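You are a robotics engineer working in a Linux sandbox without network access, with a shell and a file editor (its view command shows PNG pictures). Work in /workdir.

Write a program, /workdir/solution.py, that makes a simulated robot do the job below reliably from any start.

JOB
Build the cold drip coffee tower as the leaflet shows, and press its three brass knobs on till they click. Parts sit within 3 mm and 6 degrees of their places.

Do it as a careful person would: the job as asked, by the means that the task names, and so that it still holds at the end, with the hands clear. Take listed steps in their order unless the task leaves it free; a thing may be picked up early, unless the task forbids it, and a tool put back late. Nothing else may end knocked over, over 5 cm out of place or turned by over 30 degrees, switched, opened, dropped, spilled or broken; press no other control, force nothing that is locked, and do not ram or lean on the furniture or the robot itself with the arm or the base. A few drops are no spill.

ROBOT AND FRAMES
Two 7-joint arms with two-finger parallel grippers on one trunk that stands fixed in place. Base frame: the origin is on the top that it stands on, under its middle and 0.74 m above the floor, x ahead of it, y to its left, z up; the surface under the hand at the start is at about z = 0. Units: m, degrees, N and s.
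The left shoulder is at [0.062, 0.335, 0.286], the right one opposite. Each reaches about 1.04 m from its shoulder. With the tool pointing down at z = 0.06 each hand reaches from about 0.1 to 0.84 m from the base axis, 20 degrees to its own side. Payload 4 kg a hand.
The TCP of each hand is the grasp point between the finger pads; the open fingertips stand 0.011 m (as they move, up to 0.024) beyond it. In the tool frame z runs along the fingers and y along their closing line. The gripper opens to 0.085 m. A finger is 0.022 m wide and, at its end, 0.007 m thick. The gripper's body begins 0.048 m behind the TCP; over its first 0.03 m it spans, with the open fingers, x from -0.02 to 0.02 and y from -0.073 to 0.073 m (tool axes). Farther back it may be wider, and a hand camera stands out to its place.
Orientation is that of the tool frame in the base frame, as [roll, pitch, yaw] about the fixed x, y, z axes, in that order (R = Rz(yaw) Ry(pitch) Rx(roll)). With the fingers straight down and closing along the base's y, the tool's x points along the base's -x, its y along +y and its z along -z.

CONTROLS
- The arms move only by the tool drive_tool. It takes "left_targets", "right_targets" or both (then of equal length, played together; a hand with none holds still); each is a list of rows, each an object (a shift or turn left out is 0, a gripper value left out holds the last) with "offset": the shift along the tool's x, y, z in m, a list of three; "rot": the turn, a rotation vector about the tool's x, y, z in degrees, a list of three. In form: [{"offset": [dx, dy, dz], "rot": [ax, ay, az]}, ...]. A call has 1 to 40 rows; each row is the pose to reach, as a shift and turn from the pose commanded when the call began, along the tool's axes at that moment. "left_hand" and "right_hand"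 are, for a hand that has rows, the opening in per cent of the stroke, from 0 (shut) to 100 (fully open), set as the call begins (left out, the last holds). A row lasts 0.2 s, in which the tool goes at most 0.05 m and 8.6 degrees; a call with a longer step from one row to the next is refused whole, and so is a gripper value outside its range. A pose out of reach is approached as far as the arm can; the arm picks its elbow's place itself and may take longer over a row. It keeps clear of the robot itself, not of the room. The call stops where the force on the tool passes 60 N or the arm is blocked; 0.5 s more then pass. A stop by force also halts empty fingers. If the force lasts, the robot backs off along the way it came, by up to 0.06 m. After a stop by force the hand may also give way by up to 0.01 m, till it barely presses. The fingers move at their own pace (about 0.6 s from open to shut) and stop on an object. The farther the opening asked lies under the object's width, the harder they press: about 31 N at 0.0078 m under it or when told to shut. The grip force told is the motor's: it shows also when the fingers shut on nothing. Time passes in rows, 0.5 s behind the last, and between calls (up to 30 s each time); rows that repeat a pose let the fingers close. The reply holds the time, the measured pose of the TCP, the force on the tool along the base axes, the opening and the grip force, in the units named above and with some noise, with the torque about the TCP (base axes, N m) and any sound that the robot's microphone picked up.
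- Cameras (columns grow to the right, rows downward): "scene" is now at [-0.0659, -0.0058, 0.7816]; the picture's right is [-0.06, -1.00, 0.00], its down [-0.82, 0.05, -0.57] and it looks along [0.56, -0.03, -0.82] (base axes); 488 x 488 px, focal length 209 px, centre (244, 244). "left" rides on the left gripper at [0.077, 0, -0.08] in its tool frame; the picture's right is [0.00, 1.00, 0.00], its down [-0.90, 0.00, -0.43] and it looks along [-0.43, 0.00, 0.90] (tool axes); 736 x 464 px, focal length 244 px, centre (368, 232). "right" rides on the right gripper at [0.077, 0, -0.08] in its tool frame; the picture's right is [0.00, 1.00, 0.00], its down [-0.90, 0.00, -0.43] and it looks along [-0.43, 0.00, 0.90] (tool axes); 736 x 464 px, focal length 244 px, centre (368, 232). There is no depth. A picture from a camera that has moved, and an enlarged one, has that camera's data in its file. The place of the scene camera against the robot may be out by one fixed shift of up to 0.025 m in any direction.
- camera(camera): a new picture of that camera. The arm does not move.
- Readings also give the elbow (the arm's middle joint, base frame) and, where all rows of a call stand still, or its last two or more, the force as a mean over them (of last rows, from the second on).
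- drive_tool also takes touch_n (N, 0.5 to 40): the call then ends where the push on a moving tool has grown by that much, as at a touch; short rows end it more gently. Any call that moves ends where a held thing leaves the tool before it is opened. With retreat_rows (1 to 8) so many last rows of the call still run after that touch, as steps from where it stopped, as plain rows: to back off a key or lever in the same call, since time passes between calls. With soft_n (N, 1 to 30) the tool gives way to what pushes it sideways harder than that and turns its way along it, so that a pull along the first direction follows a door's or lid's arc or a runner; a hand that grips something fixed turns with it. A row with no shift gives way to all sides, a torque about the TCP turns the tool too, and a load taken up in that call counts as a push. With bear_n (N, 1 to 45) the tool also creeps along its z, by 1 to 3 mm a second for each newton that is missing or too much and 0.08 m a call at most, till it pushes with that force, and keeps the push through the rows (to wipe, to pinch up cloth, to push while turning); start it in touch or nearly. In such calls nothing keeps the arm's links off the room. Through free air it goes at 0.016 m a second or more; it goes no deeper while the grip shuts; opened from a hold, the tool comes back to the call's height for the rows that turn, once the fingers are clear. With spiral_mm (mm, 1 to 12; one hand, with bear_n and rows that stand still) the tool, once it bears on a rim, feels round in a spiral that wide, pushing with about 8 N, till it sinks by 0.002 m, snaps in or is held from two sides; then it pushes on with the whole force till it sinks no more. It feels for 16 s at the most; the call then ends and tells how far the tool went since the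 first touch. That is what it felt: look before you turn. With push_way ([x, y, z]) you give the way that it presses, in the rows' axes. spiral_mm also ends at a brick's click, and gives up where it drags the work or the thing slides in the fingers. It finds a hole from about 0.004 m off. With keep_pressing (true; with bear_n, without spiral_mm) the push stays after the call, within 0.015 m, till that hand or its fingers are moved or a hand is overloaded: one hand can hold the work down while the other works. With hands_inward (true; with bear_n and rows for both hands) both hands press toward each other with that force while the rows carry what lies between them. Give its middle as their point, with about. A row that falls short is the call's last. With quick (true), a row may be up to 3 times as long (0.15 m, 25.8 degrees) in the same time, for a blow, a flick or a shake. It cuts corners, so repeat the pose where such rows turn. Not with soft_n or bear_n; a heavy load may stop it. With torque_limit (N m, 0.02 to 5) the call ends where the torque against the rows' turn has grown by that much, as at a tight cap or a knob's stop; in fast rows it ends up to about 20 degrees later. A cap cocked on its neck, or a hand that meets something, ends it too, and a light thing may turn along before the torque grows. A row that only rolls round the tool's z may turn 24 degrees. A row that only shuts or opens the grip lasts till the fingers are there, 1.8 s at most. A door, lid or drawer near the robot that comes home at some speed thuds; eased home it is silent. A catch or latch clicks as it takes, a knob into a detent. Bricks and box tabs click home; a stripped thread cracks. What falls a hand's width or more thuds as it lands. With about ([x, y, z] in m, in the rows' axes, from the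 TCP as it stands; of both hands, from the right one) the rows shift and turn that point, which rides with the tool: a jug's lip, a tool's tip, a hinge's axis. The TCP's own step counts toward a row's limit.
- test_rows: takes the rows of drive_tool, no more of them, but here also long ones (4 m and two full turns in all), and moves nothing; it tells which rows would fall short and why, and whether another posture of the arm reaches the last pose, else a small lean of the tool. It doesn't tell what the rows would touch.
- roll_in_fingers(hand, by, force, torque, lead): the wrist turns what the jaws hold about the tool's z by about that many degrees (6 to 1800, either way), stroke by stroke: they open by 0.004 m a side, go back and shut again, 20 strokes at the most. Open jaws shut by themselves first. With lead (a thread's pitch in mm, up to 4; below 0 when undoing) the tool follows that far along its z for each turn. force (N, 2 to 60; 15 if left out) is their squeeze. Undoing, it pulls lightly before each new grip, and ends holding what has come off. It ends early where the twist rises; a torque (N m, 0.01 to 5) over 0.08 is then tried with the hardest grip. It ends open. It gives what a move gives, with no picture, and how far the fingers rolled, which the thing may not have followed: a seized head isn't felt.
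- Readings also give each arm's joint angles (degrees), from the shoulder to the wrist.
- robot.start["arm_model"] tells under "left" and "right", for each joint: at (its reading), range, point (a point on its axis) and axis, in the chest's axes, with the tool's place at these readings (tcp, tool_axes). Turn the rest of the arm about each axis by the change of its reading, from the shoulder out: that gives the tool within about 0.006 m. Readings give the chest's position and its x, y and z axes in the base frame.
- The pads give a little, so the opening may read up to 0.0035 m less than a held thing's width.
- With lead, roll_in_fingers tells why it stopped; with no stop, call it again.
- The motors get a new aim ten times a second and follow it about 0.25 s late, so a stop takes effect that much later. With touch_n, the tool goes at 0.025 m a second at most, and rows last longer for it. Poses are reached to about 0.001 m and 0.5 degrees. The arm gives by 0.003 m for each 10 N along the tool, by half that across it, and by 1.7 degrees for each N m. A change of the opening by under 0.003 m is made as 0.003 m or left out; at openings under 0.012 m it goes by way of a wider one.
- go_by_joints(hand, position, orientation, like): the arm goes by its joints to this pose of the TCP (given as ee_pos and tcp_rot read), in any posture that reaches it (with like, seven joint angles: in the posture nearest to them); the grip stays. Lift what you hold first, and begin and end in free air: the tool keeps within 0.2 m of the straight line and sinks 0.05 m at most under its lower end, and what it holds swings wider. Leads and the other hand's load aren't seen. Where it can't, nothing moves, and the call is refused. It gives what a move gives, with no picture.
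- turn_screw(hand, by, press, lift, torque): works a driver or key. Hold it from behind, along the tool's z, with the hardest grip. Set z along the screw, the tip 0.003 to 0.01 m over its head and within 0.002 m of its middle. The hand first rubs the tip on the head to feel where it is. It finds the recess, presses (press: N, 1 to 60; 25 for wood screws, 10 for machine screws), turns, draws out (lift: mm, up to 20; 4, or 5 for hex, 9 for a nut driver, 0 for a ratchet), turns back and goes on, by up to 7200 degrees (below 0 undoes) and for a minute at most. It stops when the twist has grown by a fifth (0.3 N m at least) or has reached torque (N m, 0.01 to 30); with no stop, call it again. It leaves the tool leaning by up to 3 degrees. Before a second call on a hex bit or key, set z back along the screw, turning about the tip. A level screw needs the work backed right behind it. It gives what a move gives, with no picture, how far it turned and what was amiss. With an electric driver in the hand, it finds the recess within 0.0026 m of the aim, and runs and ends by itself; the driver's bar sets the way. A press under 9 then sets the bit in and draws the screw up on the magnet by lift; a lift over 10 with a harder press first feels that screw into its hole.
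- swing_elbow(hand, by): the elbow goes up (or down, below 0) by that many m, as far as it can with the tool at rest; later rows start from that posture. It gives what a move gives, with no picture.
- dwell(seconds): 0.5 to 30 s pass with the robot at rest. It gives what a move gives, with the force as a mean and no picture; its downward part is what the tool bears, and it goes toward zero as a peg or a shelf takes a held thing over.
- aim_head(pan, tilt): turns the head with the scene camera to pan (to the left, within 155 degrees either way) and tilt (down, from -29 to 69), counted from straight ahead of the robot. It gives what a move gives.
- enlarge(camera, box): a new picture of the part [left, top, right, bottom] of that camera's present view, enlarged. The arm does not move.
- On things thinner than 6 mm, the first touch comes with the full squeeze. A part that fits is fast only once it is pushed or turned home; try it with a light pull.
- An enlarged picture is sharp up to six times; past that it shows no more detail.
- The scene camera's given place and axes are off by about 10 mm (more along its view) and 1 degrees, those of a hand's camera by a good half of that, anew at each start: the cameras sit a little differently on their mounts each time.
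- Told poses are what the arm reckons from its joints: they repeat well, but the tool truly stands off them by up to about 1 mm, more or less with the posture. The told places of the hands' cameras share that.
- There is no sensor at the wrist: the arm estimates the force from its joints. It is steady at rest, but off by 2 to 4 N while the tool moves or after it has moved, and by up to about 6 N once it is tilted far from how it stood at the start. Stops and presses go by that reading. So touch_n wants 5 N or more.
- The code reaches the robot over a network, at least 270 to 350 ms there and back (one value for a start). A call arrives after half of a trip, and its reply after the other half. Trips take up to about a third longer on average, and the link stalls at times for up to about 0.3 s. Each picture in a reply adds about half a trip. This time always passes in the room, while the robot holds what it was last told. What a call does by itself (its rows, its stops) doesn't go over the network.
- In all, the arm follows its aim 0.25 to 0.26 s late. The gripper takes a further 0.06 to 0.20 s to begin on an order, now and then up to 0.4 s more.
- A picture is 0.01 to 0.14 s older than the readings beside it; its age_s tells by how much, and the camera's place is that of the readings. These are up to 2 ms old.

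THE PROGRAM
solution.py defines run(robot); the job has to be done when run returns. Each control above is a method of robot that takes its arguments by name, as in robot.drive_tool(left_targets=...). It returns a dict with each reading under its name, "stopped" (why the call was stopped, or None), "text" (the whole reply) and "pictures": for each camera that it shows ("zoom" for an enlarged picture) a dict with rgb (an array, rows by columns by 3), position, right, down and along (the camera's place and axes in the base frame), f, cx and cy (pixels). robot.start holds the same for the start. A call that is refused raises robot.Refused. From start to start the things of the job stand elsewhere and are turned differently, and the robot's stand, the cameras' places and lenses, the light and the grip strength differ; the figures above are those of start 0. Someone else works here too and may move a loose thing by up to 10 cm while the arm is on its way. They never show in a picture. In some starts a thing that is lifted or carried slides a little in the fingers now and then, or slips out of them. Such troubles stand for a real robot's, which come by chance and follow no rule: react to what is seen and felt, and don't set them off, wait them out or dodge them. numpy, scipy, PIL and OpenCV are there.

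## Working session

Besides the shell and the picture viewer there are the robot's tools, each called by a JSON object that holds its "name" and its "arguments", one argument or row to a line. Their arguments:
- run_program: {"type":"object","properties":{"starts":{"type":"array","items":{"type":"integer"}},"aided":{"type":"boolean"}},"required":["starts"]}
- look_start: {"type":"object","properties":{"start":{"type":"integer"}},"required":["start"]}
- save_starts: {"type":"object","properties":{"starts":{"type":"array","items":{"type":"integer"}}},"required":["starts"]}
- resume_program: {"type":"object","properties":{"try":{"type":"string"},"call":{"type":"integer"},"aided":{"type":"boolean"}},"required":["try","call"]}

Start 0 reads:
time_s: 0.0
left_ee_pos: [0.5428, 0.0301, 0.3012]
left_tcp_rot: [-179.8, 0.0, -180.0]
left_wrist_force: [0.0, 0.0, 0.0]
left_wrist_torque: [0.0, 0.0, 0.0]
left_width: 0.0853
left_grip_force: 0.0
left_joint angles: [22.9, 38.6, -20.0, 54.3, 12.2, 88.7, 141.0]
left_elbow: [0.3031, 0.234, 0.616]
right_ee_pos: [0.3772, -0.3906, 0.3135]
right_tcp_rot: [-180.0, 0.0, -180.0]
right_wrist_force: [0.0, 0.0, 0.0]
right_wrist_torque: [0.0, 0.0, 0.0]
right_width: 0.0853
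right_grip_force: 0.1
right_joint angles: [-131.0, -41.5, -68.2, 101.2, -38.2, 95.5, -115.2]
right_elbow: [0.239, -0.1101, 0.5972]
chest position: [-0.0001, 0.0001, 0.2858]
chest axes: [[1.0, 0.0002, 0.0], [-0.0002, 1.0, 0.0], [0.0, 0.0, 1.0]]
head pan, tilt: [-3.5, 55.5]
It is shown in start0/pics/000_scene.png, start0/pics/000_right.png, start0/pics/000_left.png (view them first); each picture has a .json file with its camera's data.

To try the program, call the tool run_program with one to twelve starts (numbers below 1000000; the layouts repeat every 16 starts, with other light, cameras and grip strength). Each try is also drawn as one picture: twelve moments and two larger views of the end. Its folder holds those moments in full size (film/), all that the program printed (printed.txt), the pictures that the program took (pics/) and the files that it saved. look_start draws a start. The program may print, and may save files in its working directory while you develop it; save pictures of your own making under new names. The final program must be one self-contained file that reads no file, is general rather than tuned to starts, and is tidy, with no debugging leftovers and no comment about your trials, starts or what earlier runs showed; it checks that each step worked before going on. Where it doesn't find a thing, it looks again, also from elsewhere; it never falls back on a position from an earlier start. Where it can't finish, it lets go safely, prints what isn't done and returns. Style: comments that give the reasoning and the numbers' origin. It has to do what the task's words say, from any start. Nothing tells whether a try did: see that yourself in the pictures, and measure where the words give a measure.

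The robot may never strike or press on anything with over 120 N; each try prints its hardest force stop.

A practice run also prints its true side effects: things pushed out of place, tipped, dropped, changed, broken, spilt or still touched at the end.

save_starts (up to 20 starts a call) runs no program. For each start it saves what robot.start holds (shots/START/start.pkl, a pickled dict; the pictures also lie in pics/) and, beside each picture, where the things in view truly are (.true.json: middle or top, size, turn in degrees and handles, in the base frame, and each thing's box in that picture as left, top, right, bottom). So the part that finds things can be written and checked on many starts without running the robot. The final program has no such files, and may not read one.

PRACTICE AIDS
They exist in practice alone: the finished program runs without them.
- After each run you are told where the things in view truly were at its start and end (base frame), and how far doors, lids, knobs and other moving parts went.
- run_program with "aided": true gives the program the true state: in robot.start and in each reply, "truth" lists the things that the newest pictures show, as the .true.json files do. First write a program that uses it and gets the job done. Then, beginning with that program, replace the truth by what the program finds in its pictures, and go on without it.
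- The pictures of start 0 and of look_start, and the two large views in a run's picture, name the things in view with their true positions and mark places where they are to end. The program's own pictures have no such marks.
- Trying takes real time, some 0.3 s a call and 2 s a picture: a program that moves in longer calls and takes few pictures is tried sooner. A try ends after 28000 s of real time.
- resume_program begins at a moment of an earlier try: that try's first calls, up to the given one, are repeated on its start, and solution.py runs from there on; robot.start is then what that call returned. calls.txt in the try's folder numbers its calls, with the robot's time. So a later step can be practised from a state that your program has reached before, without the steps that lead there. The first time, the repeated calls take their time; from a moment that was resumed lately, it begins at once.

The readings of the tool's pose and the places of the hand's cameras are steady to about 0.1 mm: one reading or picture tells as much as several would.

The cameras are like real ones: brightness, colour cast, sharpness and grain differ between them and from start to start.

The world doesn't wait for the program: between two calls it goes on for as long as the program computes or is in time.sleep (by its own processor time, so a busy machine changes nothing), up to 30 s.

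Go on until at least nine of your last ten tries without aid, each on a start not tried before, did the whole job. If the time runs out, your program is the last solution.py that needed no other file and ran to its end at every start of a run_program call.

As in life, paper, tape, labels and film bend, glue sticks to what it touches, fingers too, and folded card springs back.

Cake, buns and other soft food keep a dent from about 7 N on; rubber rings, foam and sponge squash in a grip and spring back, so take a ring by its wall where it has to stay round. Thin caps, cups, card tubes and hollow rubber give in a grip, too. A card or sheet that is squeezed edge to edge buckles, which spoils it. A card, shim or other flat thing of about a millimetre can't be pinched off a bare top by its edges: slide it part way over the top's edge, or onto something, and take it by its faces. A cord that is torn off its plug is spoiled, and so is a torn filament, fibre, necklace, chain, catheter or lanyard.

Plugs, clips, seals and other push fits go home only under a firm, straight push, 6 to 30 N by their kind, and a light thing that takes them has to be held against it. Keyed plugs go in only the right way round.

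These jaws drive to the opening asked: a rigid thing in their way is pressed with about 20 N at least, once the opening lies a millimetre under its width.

```bash
cd /workdir; ls -laR . | head -50; cat start0/pics/*.json; nproc; free -g; python3 -c "import sys, numpy, scipy, cv2, PIL; print(sys.version, numpy.__version__, scipy.__version__, cv2.__version__, PIL.__version__)"
```

```text
.:
total 16
drwxr-xr-x  4 agent agent 4096 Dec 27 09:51 .
drwxr-xr-x 22 root  root  4096 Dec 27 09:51 ..
drwxr-xr-x  2 agent agent 4096 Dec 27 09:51 pics
drwxr-xr-x  3 agent agent 4096 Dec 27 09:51 start0

./pics:
total 8
drwxr-xr-x 2 agent agent 4096 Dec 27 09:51 .
drwxr-xr-x 4 agent agent 4096 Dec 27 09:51 ..

./start0:
total 12
drwxr-xr-x 3 agent agent 4096 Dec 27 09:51 .
drwxr-xr-x 4 agent agent 4096 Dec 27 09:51 ..
drwxr-xr-x 2 agent agent 4096 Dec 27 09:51 pics

./start0/pics:
total 1424
drwxr-xr-x 2 agent agent   4096 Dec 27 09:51 .
drwxr-xr-x 3 agent agent   4096 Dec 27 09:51 ..
-rw-r--r-- 1 agent agent    195 Jan  1  1970 000_left.json
-rw-r--r-- 1 agent agent 560034 Jan  1  1970 000_left.png
-rw-r--r-- 1 agent agent    191 Jan  1  1970 000_right.json
-rw-r--r-- 1 agent agent 534097 Jan  1  1970 000_right.png
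-rw-r--r-- 1 agent agent    201 Jan  1  1970 000_scene.json
-rw-r--r-- 1 agent agent 337085 Jan  1  1970 000_scene.png
{"position": [0.4663, 0.03, 0.3814], "right": [-0.0001, 1.0, -0.0053], "down": [0.9027, 0.0024, 0.4302], "along": [0.4302, -0.0048, -0.9027], "f": 244.2, "cx": 368.0, "cy": 232.0, "age_s": 0.044}{"position": [0.3001, -0.3906, 0.394], "right": [-0.0013, 1.0, -0.002], "down": [0.9029, 0.002, 0.43], "along": [0.43, -0.0012, -0.9029], "f": 244.2, "cx": 368.0, "cy": 232.0, "age_s": 0.045}{"position": [-0.0659, -0.0058, 0.7816], "right": [-0.0605, -0.9982, 0.0], "down": [-0.8231, 0.0499, -0.5657], "along": [0.5647, -0.0342, -0.8246], "f": 209.4, "cx": 244.0, "cy": 244.0, "age_s": 0.042}2
               total        used        free      shared  buff/cache   available
Mem:               3           0           3           0           0           3
Swap:              0           0           0
3.13.15 (main, Aug  5 2026, 12:25:43) [GCC 15.3.0] 2.3.5 1.16.1 4.12.0 12.3.0
```

View /workdir/start0/pics/000_scene.png

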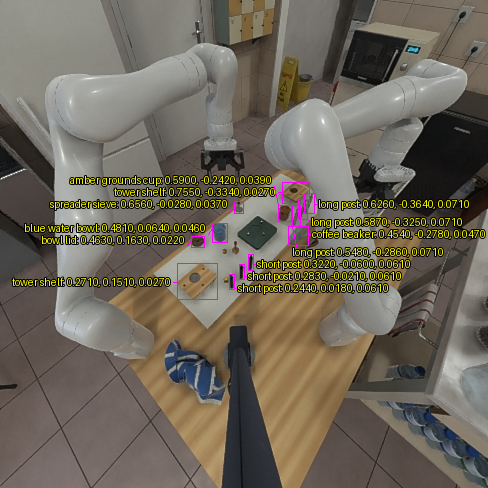

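View /workdir/start0/pics/000_right.png

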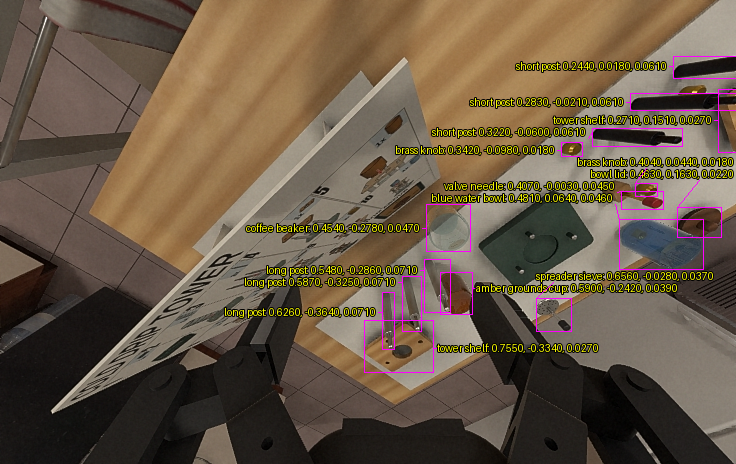

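View /workdir/start0/pics/000_left.png

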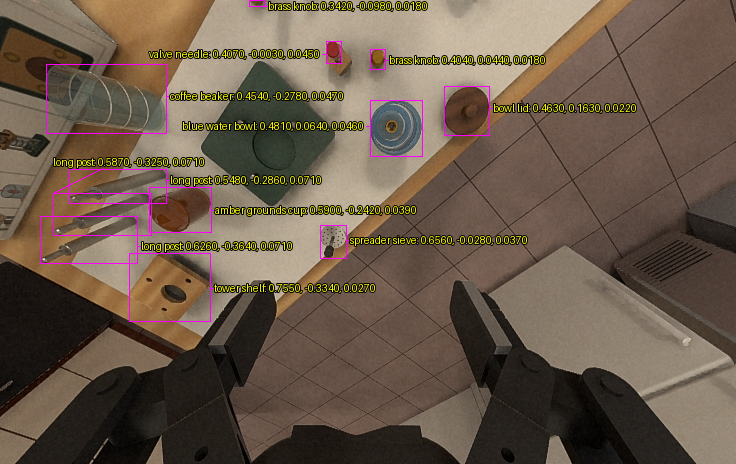

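{"name": "save_starts", "arguments": {
  "starts": [0,1,2,3,4,5,6,7,8,9,10,11,12,13,14,15]
}}

```text
shots/0: start.pkl, pics/000_scene.true.json, pics/000_right.true.json, pics/000_left.true.json
shots/1: start.pkl, pics/000_scene.true.json, pics/000_right.true.json, pics/000_left.true.json
shots/2: start.pkl, pics/000_scene.true.json, pics/000_right.true.json, pics/000_left.true.json
shots/3: start.pkl, pics/000_scene.true.json, pics/000_right.true.json, pics/000_left.true.json
shots/4: start.pkl, pics/000_scene.true.json, pics/000_right.true.json, pics/000_left.true.json
shots/5: start.pkl, pics/000_scene.true.json, pics/000_right.true.json, pics/000_left.true.json
shots/6: start.pkl, pics/000_scene.true.json, pics/000_right.true.json, pics/000_left.true.json
shots/7: start.pkl, pics/000_scene.true.json, pics/000_right.true.json, pics/000_left.true.json
shots/8: start.pkl, pics/000_scene.true.json, pics/000_right.true.json, pics/000_left.true.json
shots/9: start.pkl, pics/000_scene.true.json, pics/000_right.true.json, pics/000_left.true.json
shots/10: start.pkl, pics/000_scene.true.json, pics/000_right.true.json, pics/000_left.true.json
shots/11: start.pkl, pics/000_scene.true.json, pics/000_right.true.json, pics/000_left.true.json
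shots/12: start.pkl, pics/000_scene.true.json, pics/000_right.true.json, pics/000_left.true.json
shots/13: start.pkl, pics/000_scene.true.json, pics/000_right.true.json, pics/000_left.true.json
shots/14: start.pkl, pics/000_scene.true.json, pics/000_right.true.json, pics/000_left.true.json
shots/15: start.pkl, pics/000_scene.true.json, pics/000_right.true.json, pics/000_left.true.json
```

{"name": "look_start", "arguments": {
  "start": 1
}}

```text
time_s: 0.0
left_ee_pos: [0.4454, 0.114, 0.3115]
left_tcp_rot: [-179.9, 0.0, 180.0]
left_wrist_force: [0.0, 0.0, 0.0]
left_wrist_torque: [0.0, 0.0, 0.0]
left_width: 0.0851
left_grip_force: 0.1
left_joint angles: [3.4, 22.9, -38.5, 82.2, 14.2, 79.7, 137.9]
left_elbow: [0.22, 0.3271, 0.675]
right_ee_pos: [0.4312, -0.331, 0.2728]
right_tcp_rot: [-180.0, 0.2, 179.9]
right_wrist_force: [0.0, 0.0, 0.0]
right_wrist_torque: [0.0, 0.0, 0.0]
right_width: 0.0851
right_grip_force: 0.0
right_joint angles: [-53.7, 40.2, -91.9, 99.5, 40.6, 83.8, 136.0]
right_elbow: [0.208, -0.552, 0.6111]
chest position: [0.0001, 0.0001, 0.2859]
chest axes: [[1.0, 0.0002, 0.0], [-0.0002, 1.0, 0.0], [0.0, 0.0, 1.0]]
head pan, tilt: [2.4, 64.3]
pictures: runs/002_start1/pics/000_scene.png, runs/002_start1/pics/000_right.png, runs/002_start1/pics/000_left.png
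```

```bash
cd /workdir; ls -R shots/0 runs; cat shots/0/pics/000_scene.true.json; echo; cat shots/0/pics/000_left.true.json; echo; cat shots/0/pics/000_right.true.json; python3 -c "
import pickle
d=pickle.load(open('shots/0/start.pkl','rb'))
for k,v in d.items():
    if k=='pictures':
        for c,p in v.items(): print(c,{a:(b if a!='rgb' else b.shape) for a,b in p.items()})
    else: print(k,':',v)
"
```

```text
runs:
002_start1

runs/002_start1:
pics

runs/002_start1/pics:
000_left.json
000_left.png
000_right.json
000_right.png
000_scene.json
000_scene.png

shots/0:
pics
start.pkl

shots/0/pics:
000_left.json
000_left.png
000_left.true.json
000_right.json
000_right.png
000_right.true.json
000_scene.json
000_scene.png
000_scene.true.json
{"time_s": 0.0, "things": [{"name": "long post", "centre": [0.626, -0.364, 0.071], "size": [0.016, 0.016, 0.125], "yaw": 135.0, "tilt": 0, "foot_top_z": [0.008, 0.133], "box": [304, 193, 314, 213]}, {"name": "short post", "centre": [0.322, -0.06, 0.061], "size": [0.016, 0.016, 0.106], "yaw": 135.0, "tilt": 0, "foot_top_z": [0.008, 0.114], "box": [248, 254, 253, 270]}, {"name": "long post", "centre": [0.587, -0.325, 0.071], "size": [0.016, 0.016, 0.125], "yaw": 135.0, "tilt": 0, "foot_top_z": [0.008, 0.133], "box": [298, 199, 307, 219]}, {"name": "short post", "centre": [0.283, -0.021, 0.061], "size": [0.016, 0.016, 0.106], "yaw": 135.0, "tilt": 0, "foot_top_z": [0.008, 0.114], "box": [239, 264, 244, 279]}, {"name": "long post", "centre": [0.548, -0.286, 0.071], "size": [0.016, 0.016, 0.125], "yaw": 135.0, "tilt": 0, "foot_top_z": [0.008, 0.133], "box": [292, 205, 300, 226]}, {"name": "short post", "centre": [0.244, 0.018, 0.061], "size": [0.016, 0.016, 0.106], "yaw": 135.0, "tilt": 0, "foot_top_z": [0.008, 0.114], "box": [229, 274,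 234, 289]}, {"name": "tower shelf", "centre": [0.755, -0.334, 0.027], "size": [0.124, 0.096, 0.01], "yaw": 135.0, "tilt": 0, "foot_top_z": [0.022, 0.032], "box": [282, 182, 309, 203]}, {"name": "tower shelf", "centre": [0.271, 0.151, 0.027], "size": [0.124, 0.096, 0.01], "yaw": 135.0, "tilt": 0, "foot_top_z": [0.022, 0.032], "box": [177, 263, 217, 299]}, {"name": "coffee beaker", "centre": [0.454, -0.278, 0.047], "size": [0.056, 0.056, 0.084], "yaw": -99.0, "tilt": 15, "foot_top_z": [-0.003, 0.098], "box": [288, 226, 308, 245]}, {"name": "amber grounds cup", "centre": [0.59, -0.242, 0.039], "size": [0.054, 0.054, 0.062], "yaw": 109.0, "tilt": 0, "foot_top_z": [0.008, 0.07], "box": [278, 205, 291, 221]}, {"name": "spreader sieve", "centre": [0.656, -0.028, 0.037], "size": [0.045, 0.045, 0.058], "yaw": 55.0, "tilt": 0, "foot_top_z": [0.008, 0.066], "box": [234, 201, 243, 213]}, {"name": "blue water bowl", "centre": [0.481, 0.064, 0.046], "size": [0.058, 0.058, 0.076], "yaw": 135.0, "tilt": 0, "foot_top_z": [0.008, 0.084], "box": [212, 223, 227, 242]}, {"name": "valve needle", "centre": [0.407, -0.003, 0.045], "size": [0.014, 0.014, 0.07], "yaw": 135.0, "tilt": 0, "foot_top_z": [0.01, 0.08]}, {"name": "bowl lid", "centre": [0.463, 0.163, 0.022], "size": [0.058, 0.058, 0.028], "yaw": 111.0, "tilt": 0, "foot_top_z": [0.008, 0.036], "box": [191, 236, 204, 247]}, {"name": "brass knob", "centre": [0.404, 0.044, 0.018], "size": [0.018, 0.018, 0.019], "yaw": -45.0, "tilt": 0, "foot_top_z": [0.008, 0.027]}, {"name": "brass knob", "centre": [0.342, -0.098, 0.018], "size": [0.018, 0.018, 0.019], "yaw": 107.0, "tilt": 0, "foot_top_z": [0.008, 0.027]}]}
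{"time_s": 0.0, "things": [{"name": "long post", "centre": [0.626, -0.364, 0.071], "size": [0.016, 0.016, 0.125], "yaw": 135.0, "tilt": 0, "foot_top_z": [0.008, 0.133], "box": [40, 216, 137, 263]}, {"name": "short post", "centre": [0.322, -0.06, 0.061], "size": [0.016, 0.016, 0.106], "yaw": 135.0, "tilt": 0, "foot_top_z": [0.008, 0.114]}, {"name": "long post", "centre": [0.587, -0.325, 0.071], "size": [0.016, 0.016, 0.125], "yaw": 135.0, "tilt": 0, "foot_top_z": [0.008, 0.133], "box": [53, 193, 151, 235]}, {"name": "short post", "centre": [0.283, -0.021, 0.061], "size": [0.016, 0.016, 0.106], "yaw": 135.0, "tilt": 0, "foot_top_z": [0.008, 0.114]}, {"name": "long post", "centre": [0.548, -0.286, 0.071], "size": [0.016, 0.016, 0.125], "yaw": 135.0, "tilt": 0, "foot_top_z": [0.008, 0.133], "box": [69, 169, 166, 203]}, {"name": "short post", "centre": [0.244, 0.018, 0.061], "size": [0.016, 0.016, 0.106], "yaw": 135.0, "tilt": 0, "foot_top_z": [0.008, 0.114]}, {"name": "tower shelf", "centre": [0.755, -0.334, 0.027], "size": [0.124, 0.096, 0.01], "yaw": 135.0, "tilt": 0, "foot_top_z": [0.022, 0.032], "box": [129, 253, 210, 321]}, {"name": "tower shelf", "centre": [0.271, 0.151, 0.027], "size": [0.124, 0.096, 0.01], "yaw": 135.0, "tilt": 0, "foot_top_z": [0.022, 0.032]}, {"name": "coffee beaker", "centre": [0.454, -0.278, 0.047], "size": [0.056, 0.056, 0.084], "yaw": -99.0, "tilt": 15, "foot_top_z": [-0.003, 0.098], "box": [46, 64, 166, 133]}, {"name": "amber grounds cup", "centre": [0.59, -0.242, 0.039], "size": [0.054, 0.054, 0.062], "yaw": 109.0, "tilt": 0, "foot_top_z": [0.008, 0.07], "box": [149, 187, 211, 232]}, {"name": "spreader sieve", "centre": [0.656, -0.028, 0.037], "size": [0.045, 0.045, 0.058], "yaw": 55.0, "tilt": 0, "foot_top_z": [0.008, 0.066], "box": [320, 225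, 346, 258]}, {"name": "blue water bowl", "centre": [0.481, 0.064, 0.046], "size": [0.058, 0.058, 0.076], "yaw": 135.0, "tilt": 0, "foot_top_z": [0.008, 0.084], "box": [370, 100, 422, 156]}, {"name": "valve needle", "centre": [0.407, -0.003, 0.045], "size": [0.014, 0.014, 0.07], "yaw": 135.0, "tilt": 0, "foot_top_z": [0.01, 0.08], "box": [326, 41, 341, 63]}, {"name": "bowl lid", "centre": [0.463, 0.163, 0.022], "size": [0.058, 0.058, 0.028], "yaw": 111.0, "tilt": 0, "foot_top_z": [0.008, 0.036], "box": [444, 86, 489, 135]}, {"name": "brass knob", "centre": [0.404, 0.044, 0.018], "size": [0.018, 0.018, 0.019], "yaw": -45.0, "tilt": 0, "foot_top_z": [0.008, 0.027], "box": [370, 49, 385, 69]}, {"name": "brass knob", "centre": [0.342, -0.098, 0.018], "size": [0.018, 0.018, 0.019], "yaw": 107.0, "tilt": 0, "foot_top_z": [0.008, 0.027], "box": [249, 0, 264, 6]}]}
{"time_s": 0.0, "things": [{"name": "long post", "centre": [0.626, -0.364, 0.071], "size": [0.016, 0.016, 0.125], "yaw": 135.0, "tilt": 0, "foot_top_z": [0.008, 0.133], "box": [382, 292, 394, 349]}, {"name": "short post", "centre": [0.322, -0.06, 0.061], "size": [0.016, 0.016, 0.106], "yaw": 135.0, "tilt": 0, "foot_top_z": [0.008, 0.114], "box": [592, 128, 682, 146]}, {"name": "long post", "centre": [0.587, -0.325, 0.071], "size": [0.016, 0.016, 0.125], "yaw": 135.0, "tilt": 0, "foot_top_z": [0.008, 0.133], "box": [402, 276, 421, 331]}, {"name": "short post", "centre": [0.283, -0.021, 0.061], "size": [0.016, 0.016, 0.106], "yaw": 135.0, "tilt": 0, "foot_top_z": [0.008, 0.114], "box": [630, 93, 736, 110]}, {"name": "long post", "centre": [0.548, -0.286, 0.071], "size": [0.016, 0.016, 0.125], "yaw": 135.0, "tilt": 0, "foot_top_z": [0.008, 0.133], "box": [424, 259, 450, 312]}, {"name": "short post", "centre": [0.244, 0.018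, 0.061], "size": [0.016, 0.016, 0.106], "yaw": 135.0, "tilt": 0, "foot_top_z": [0.008, 0.114], "box": [673, 56, 736, 78]}, {"name": "tower shelf", "centre": [0.755, -0.334, 0.027], "size": [0.124, 0.096, 0.01], "yaw": 135.0, "tilt": 0, "foot_top_z": [0.022, 0.032], "box": [364, 320, 433, 372]}, {"name": "tower shelf", "centre": [0.271, 0.151, 0.027], "size": [0.124, 0.096, 0.01], "yaw": 135.0, "tilt": 0, "foot_top_z": [0.022, 0.032], "box": [718, 89, 736, 152]}, {"name": "coffee beaker", "centre": [0.454, -0.278, 0.047], "size": [0.056, 0.056, 0.084], "yaw": -99.0, "tilt": 15, "foot_top_z": [-0.003, 0.098], "box": [426, 204, 470, 251]}, {"name": "amber grounds cup", "centre": [0.59, -0.242, 0.039], "size": [0.054, 0.054, 0.062], "yaw": 109.0, "tilt": 0, "foot_top_z": [0.008, 0.07], "box": [440, 272, 472, 314]}, {"name": "spreader sieve", "centre": [0.656, -0.028, 0.037], "size": [0.045, 0.045, 0.058], "yaw": 55.0, "tilt": 0, "foot_top_z": [0.008, 0.066], "box": [536, 298, 571, 331]}, {"name": "blue water bowl", "centre": [0.481, 0.064, 0.046], "size": [0.058, 0.058, 0.076], "yaw": 135.0, "tilt": 0, "foot_top_z": [0.008, 0.084], "box": [619, 219, 703, 269]}, {"name": "valve needle", "centre": [0.407, -0.003, 0.045], "size": [0.014, 0.014, 0.07], "yaw": 135.0, "tilt": 0, "foot_top_z": [0.01, 0.08], "box": [621, 191, 663, 209]}, {"name": "bowl lid", "centre": [0.463, 0.163, 0.022], "size": [0.058, 0.058, 0.028], "yaw": 111.0, "tilt": 0, "foot_top_z": [0.008, 0.036], "box": [677, 207, 721, 237]}, {"name": "brass knob", "centre": [0.404, 0.044, 0.018], "size": [0.018, 0.018, 0.019], "yaw": -45.0, "tilt": 0, "foot_top_z": [0.008, 0.027], "box": [635, 183, 657, 196]}, {"name": "brass knob", "centre": [0.342, -0.098, 0.018], "size": [0.018, 0.018, 0.019], "yaw": 107.0, "tilt":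 0, "foot_top_z": [0.008, 0.027], "box": [561, 142, 582, 156]}]}stopped : None
text : time_s: 0.0
left_ee_pos: [0.5428, 0.0301, 0.3012]
left_tcp_rot: [-179.8, 0.0, -180.0]
left_wrist_force: [0.0, 0.0, 0.0]
left_wrist_torque: [0.0, 0.0, 0.0]
left_width: 0.0853
left_grip_force: 0.0
left_joint angles: [22.9, 38.6, -20.0, 54.3, 12.2, 88.7, 141.0]
left_elbow: [0.3031, 0.234, 0.616]
right_ee_pos: [0.3772, -0.3906, 0.3135]
right_tcp_rot: [-180.0, 0.0, -180.0]
right_wrist_force: [0.0, 0.0, 0.0]
right_wrist_torque: [0.0, 0.0, 0.0]
right_width: 0.0853
right_grip_force: 0.1
right_joint angles: [-131.0, -41.5, -68.2, 101.2, -38.2, 95.5, -115.2]
right_elbow: [0.239, -0.1101, 0.5972]
chest position: [-0.0001, 0.0001, 0.2858]
chest axes: [[1.0, 0.0002, 0.0], [-0.0002, 1.0, 0.0], [0.0, 0.0, 1.0]]
head pan, tilt: [-3.5, 55.5]
time_s : 0.0
left_ee_pos : [0.5428, 0.0301, 0.3012]
left_tcp_rot : [-179.8, 0.0, -180.0]
left_wrist_force : [0.0, 0.0, 0.0]
left_wrist_torque : [0.0, 0.0, 0.0]
left_width : 0.0853
left_grip_force : 0.0
left_joint angles : [22.9, 38.6, -20.0, 54.3, 12.2, 88.7, 141.0]
left_elbow : [0.3031, 0.234, 0.616]
right_ee_pos : [0.3772, -0.3906, 0.3135]
right_tcp_rot : [-180.0, 0.0, -180.0]
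right_wrist_force : [0.0, 0.0, 0.0]
right_wrist_torque : [0.0, 0.0, 0.0]
right_width : 0.0853
right_grip_force : 0.1
right_joint angles : [-131.0, -41.5, -68.2, 101.2, -38.2, 95.5, -115.2]
right_elbow : [0.239, -0.1101, 0.5972]
chest position : [-0.0001, 0.0001, 0.2858]
chest axes : [[1.0, 0.0002, 0.0], [-0.0002, 1.0, 0.0], [0.0, 0.0, 1.0]]
head pan, tilt : [-3.5, 55.5]
scene {'position': array([-0.0659, -0.0058,  0.7816]), 'right': array([-0.0605, -0.9982,  0.    ]), 'down': array([-0.8231,  0.0499, -0.5657]), 'along': array([ 0.5647, -0.0342, -0.8246]), 'f': 209.4, 'cx': 244.0, 'cy': 244.0, 'age_s': 0.042, 'rgb': (488, 488, 3)}
right {'position': array([ 0.3001, -0.3906,  0.394 ]), 'right': array([-0.0013,  1.    , -0.002 ]), 'down': array([0.9029, 0.002 , 0.43  ]), 'along': array([ 0.43  , -0.0012, -0.9029]), 'f': 244.2, 'cx': 368.0, 'cy': 232.0, 'age_s': 0.045, 'rgb': (464, 736, 3)}
left {'position': array([0.4663, 0.03  , 0.3814]), 'right': array([-1.0e-04,  1.0e+00, -5.3e-03]), 'down': array([0.9027, 0.0024, 0.4302]), 'along': array([ 0.4302, -0.0048, -0.9027]), 'f': 244.2, 'cx': 368.0, 'cy': 232.0, 'age_s': 0.044, 'rgb': (464, 736, 3)}
arm_model : {'left': {'at': [22.9, 38.62, -19.98, 54.3, 12.18, 88.72, 141.02], 'range': [[-175.0, 175.0], [-126.0, 126.0], [-175.0, 175.0], [2.0, 145.0], [-175.0, 175.0], [-117.0, 117.0], [-175.0, 175.0]], 'point': [[0.06, 0.33, -0.1283], [0.0621, 0.335, 0.0], [0.1855, 0.2897, 0.1644], [0.3026, 0.2338, 0.3301], [0.4606, 0.0977, 0.3272], [0.5428, 0.0309, 0.3251], [0.5427, 0.0303, 0.1576]], 'axis': [[0.0, 0.0, -1.0], [0.3891, 0.9212, 0.0], [0.575, -0.2429, 0.7813], [0.6116, 0.7619, -0.2133], [0.7769, -0.6294, -0.0205], [0.6294, 0.777, -0.0024], [-0.0001, -0.003, -1.0]], 'slides': [False, False, False, False, False, False, False], 'tcp':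 [0.5427, 0.0299, 0.0156], 'tool_axes': [[-1.0, 0.0005, 0.0001], [0.0005, 1.0, -0.003], [-0.0001, -0.003, -1.0]]}, 'right': {'at': [-130.96, -41.53, -68.22, 101.21, -38.2, 95.53, -115.22], 'range': [[-175.0, 175.0], [-126.0, 126.0], [-175.0, 175.0], [2.0, 145.0], [-175.0, 175.0], [-117.0, 117.0], [-175.0, 175.0]], 'point': [[0.06, -0.33, -0.1283], [0.0559, -0.3265, 0.0], [0.1426, -0.217, 0.1575], [0.2387, -0.1098, 0.3111], [0.3319, -0.2957, 0.3271], [0.3771, -0.391, 0.3373], [0.3772, -0.3908, 0.1698]], 'axis': [[0.0, 0.0, 1.0], [0.7551, -0.6556, 0.0], [-0.4347, -0.5007, -0.7486], [0.7359, 0.2817, -0.6157], [-0.4247, 0.9002, -0.0958], [0.9044, 0.4267, -0.0002], [0.0004, -0.0005, 1.0]], 'slides': [False, False, False, False, False, False, False], 'tcp': [0.3771, -0.3907, 0.0278], 'tool_axes': [[-1.0, -0.0007, 0.0004], [-0.0007, 1.0, 0.0005], [-0.0004, 0.0005, -1.0]]}}
```

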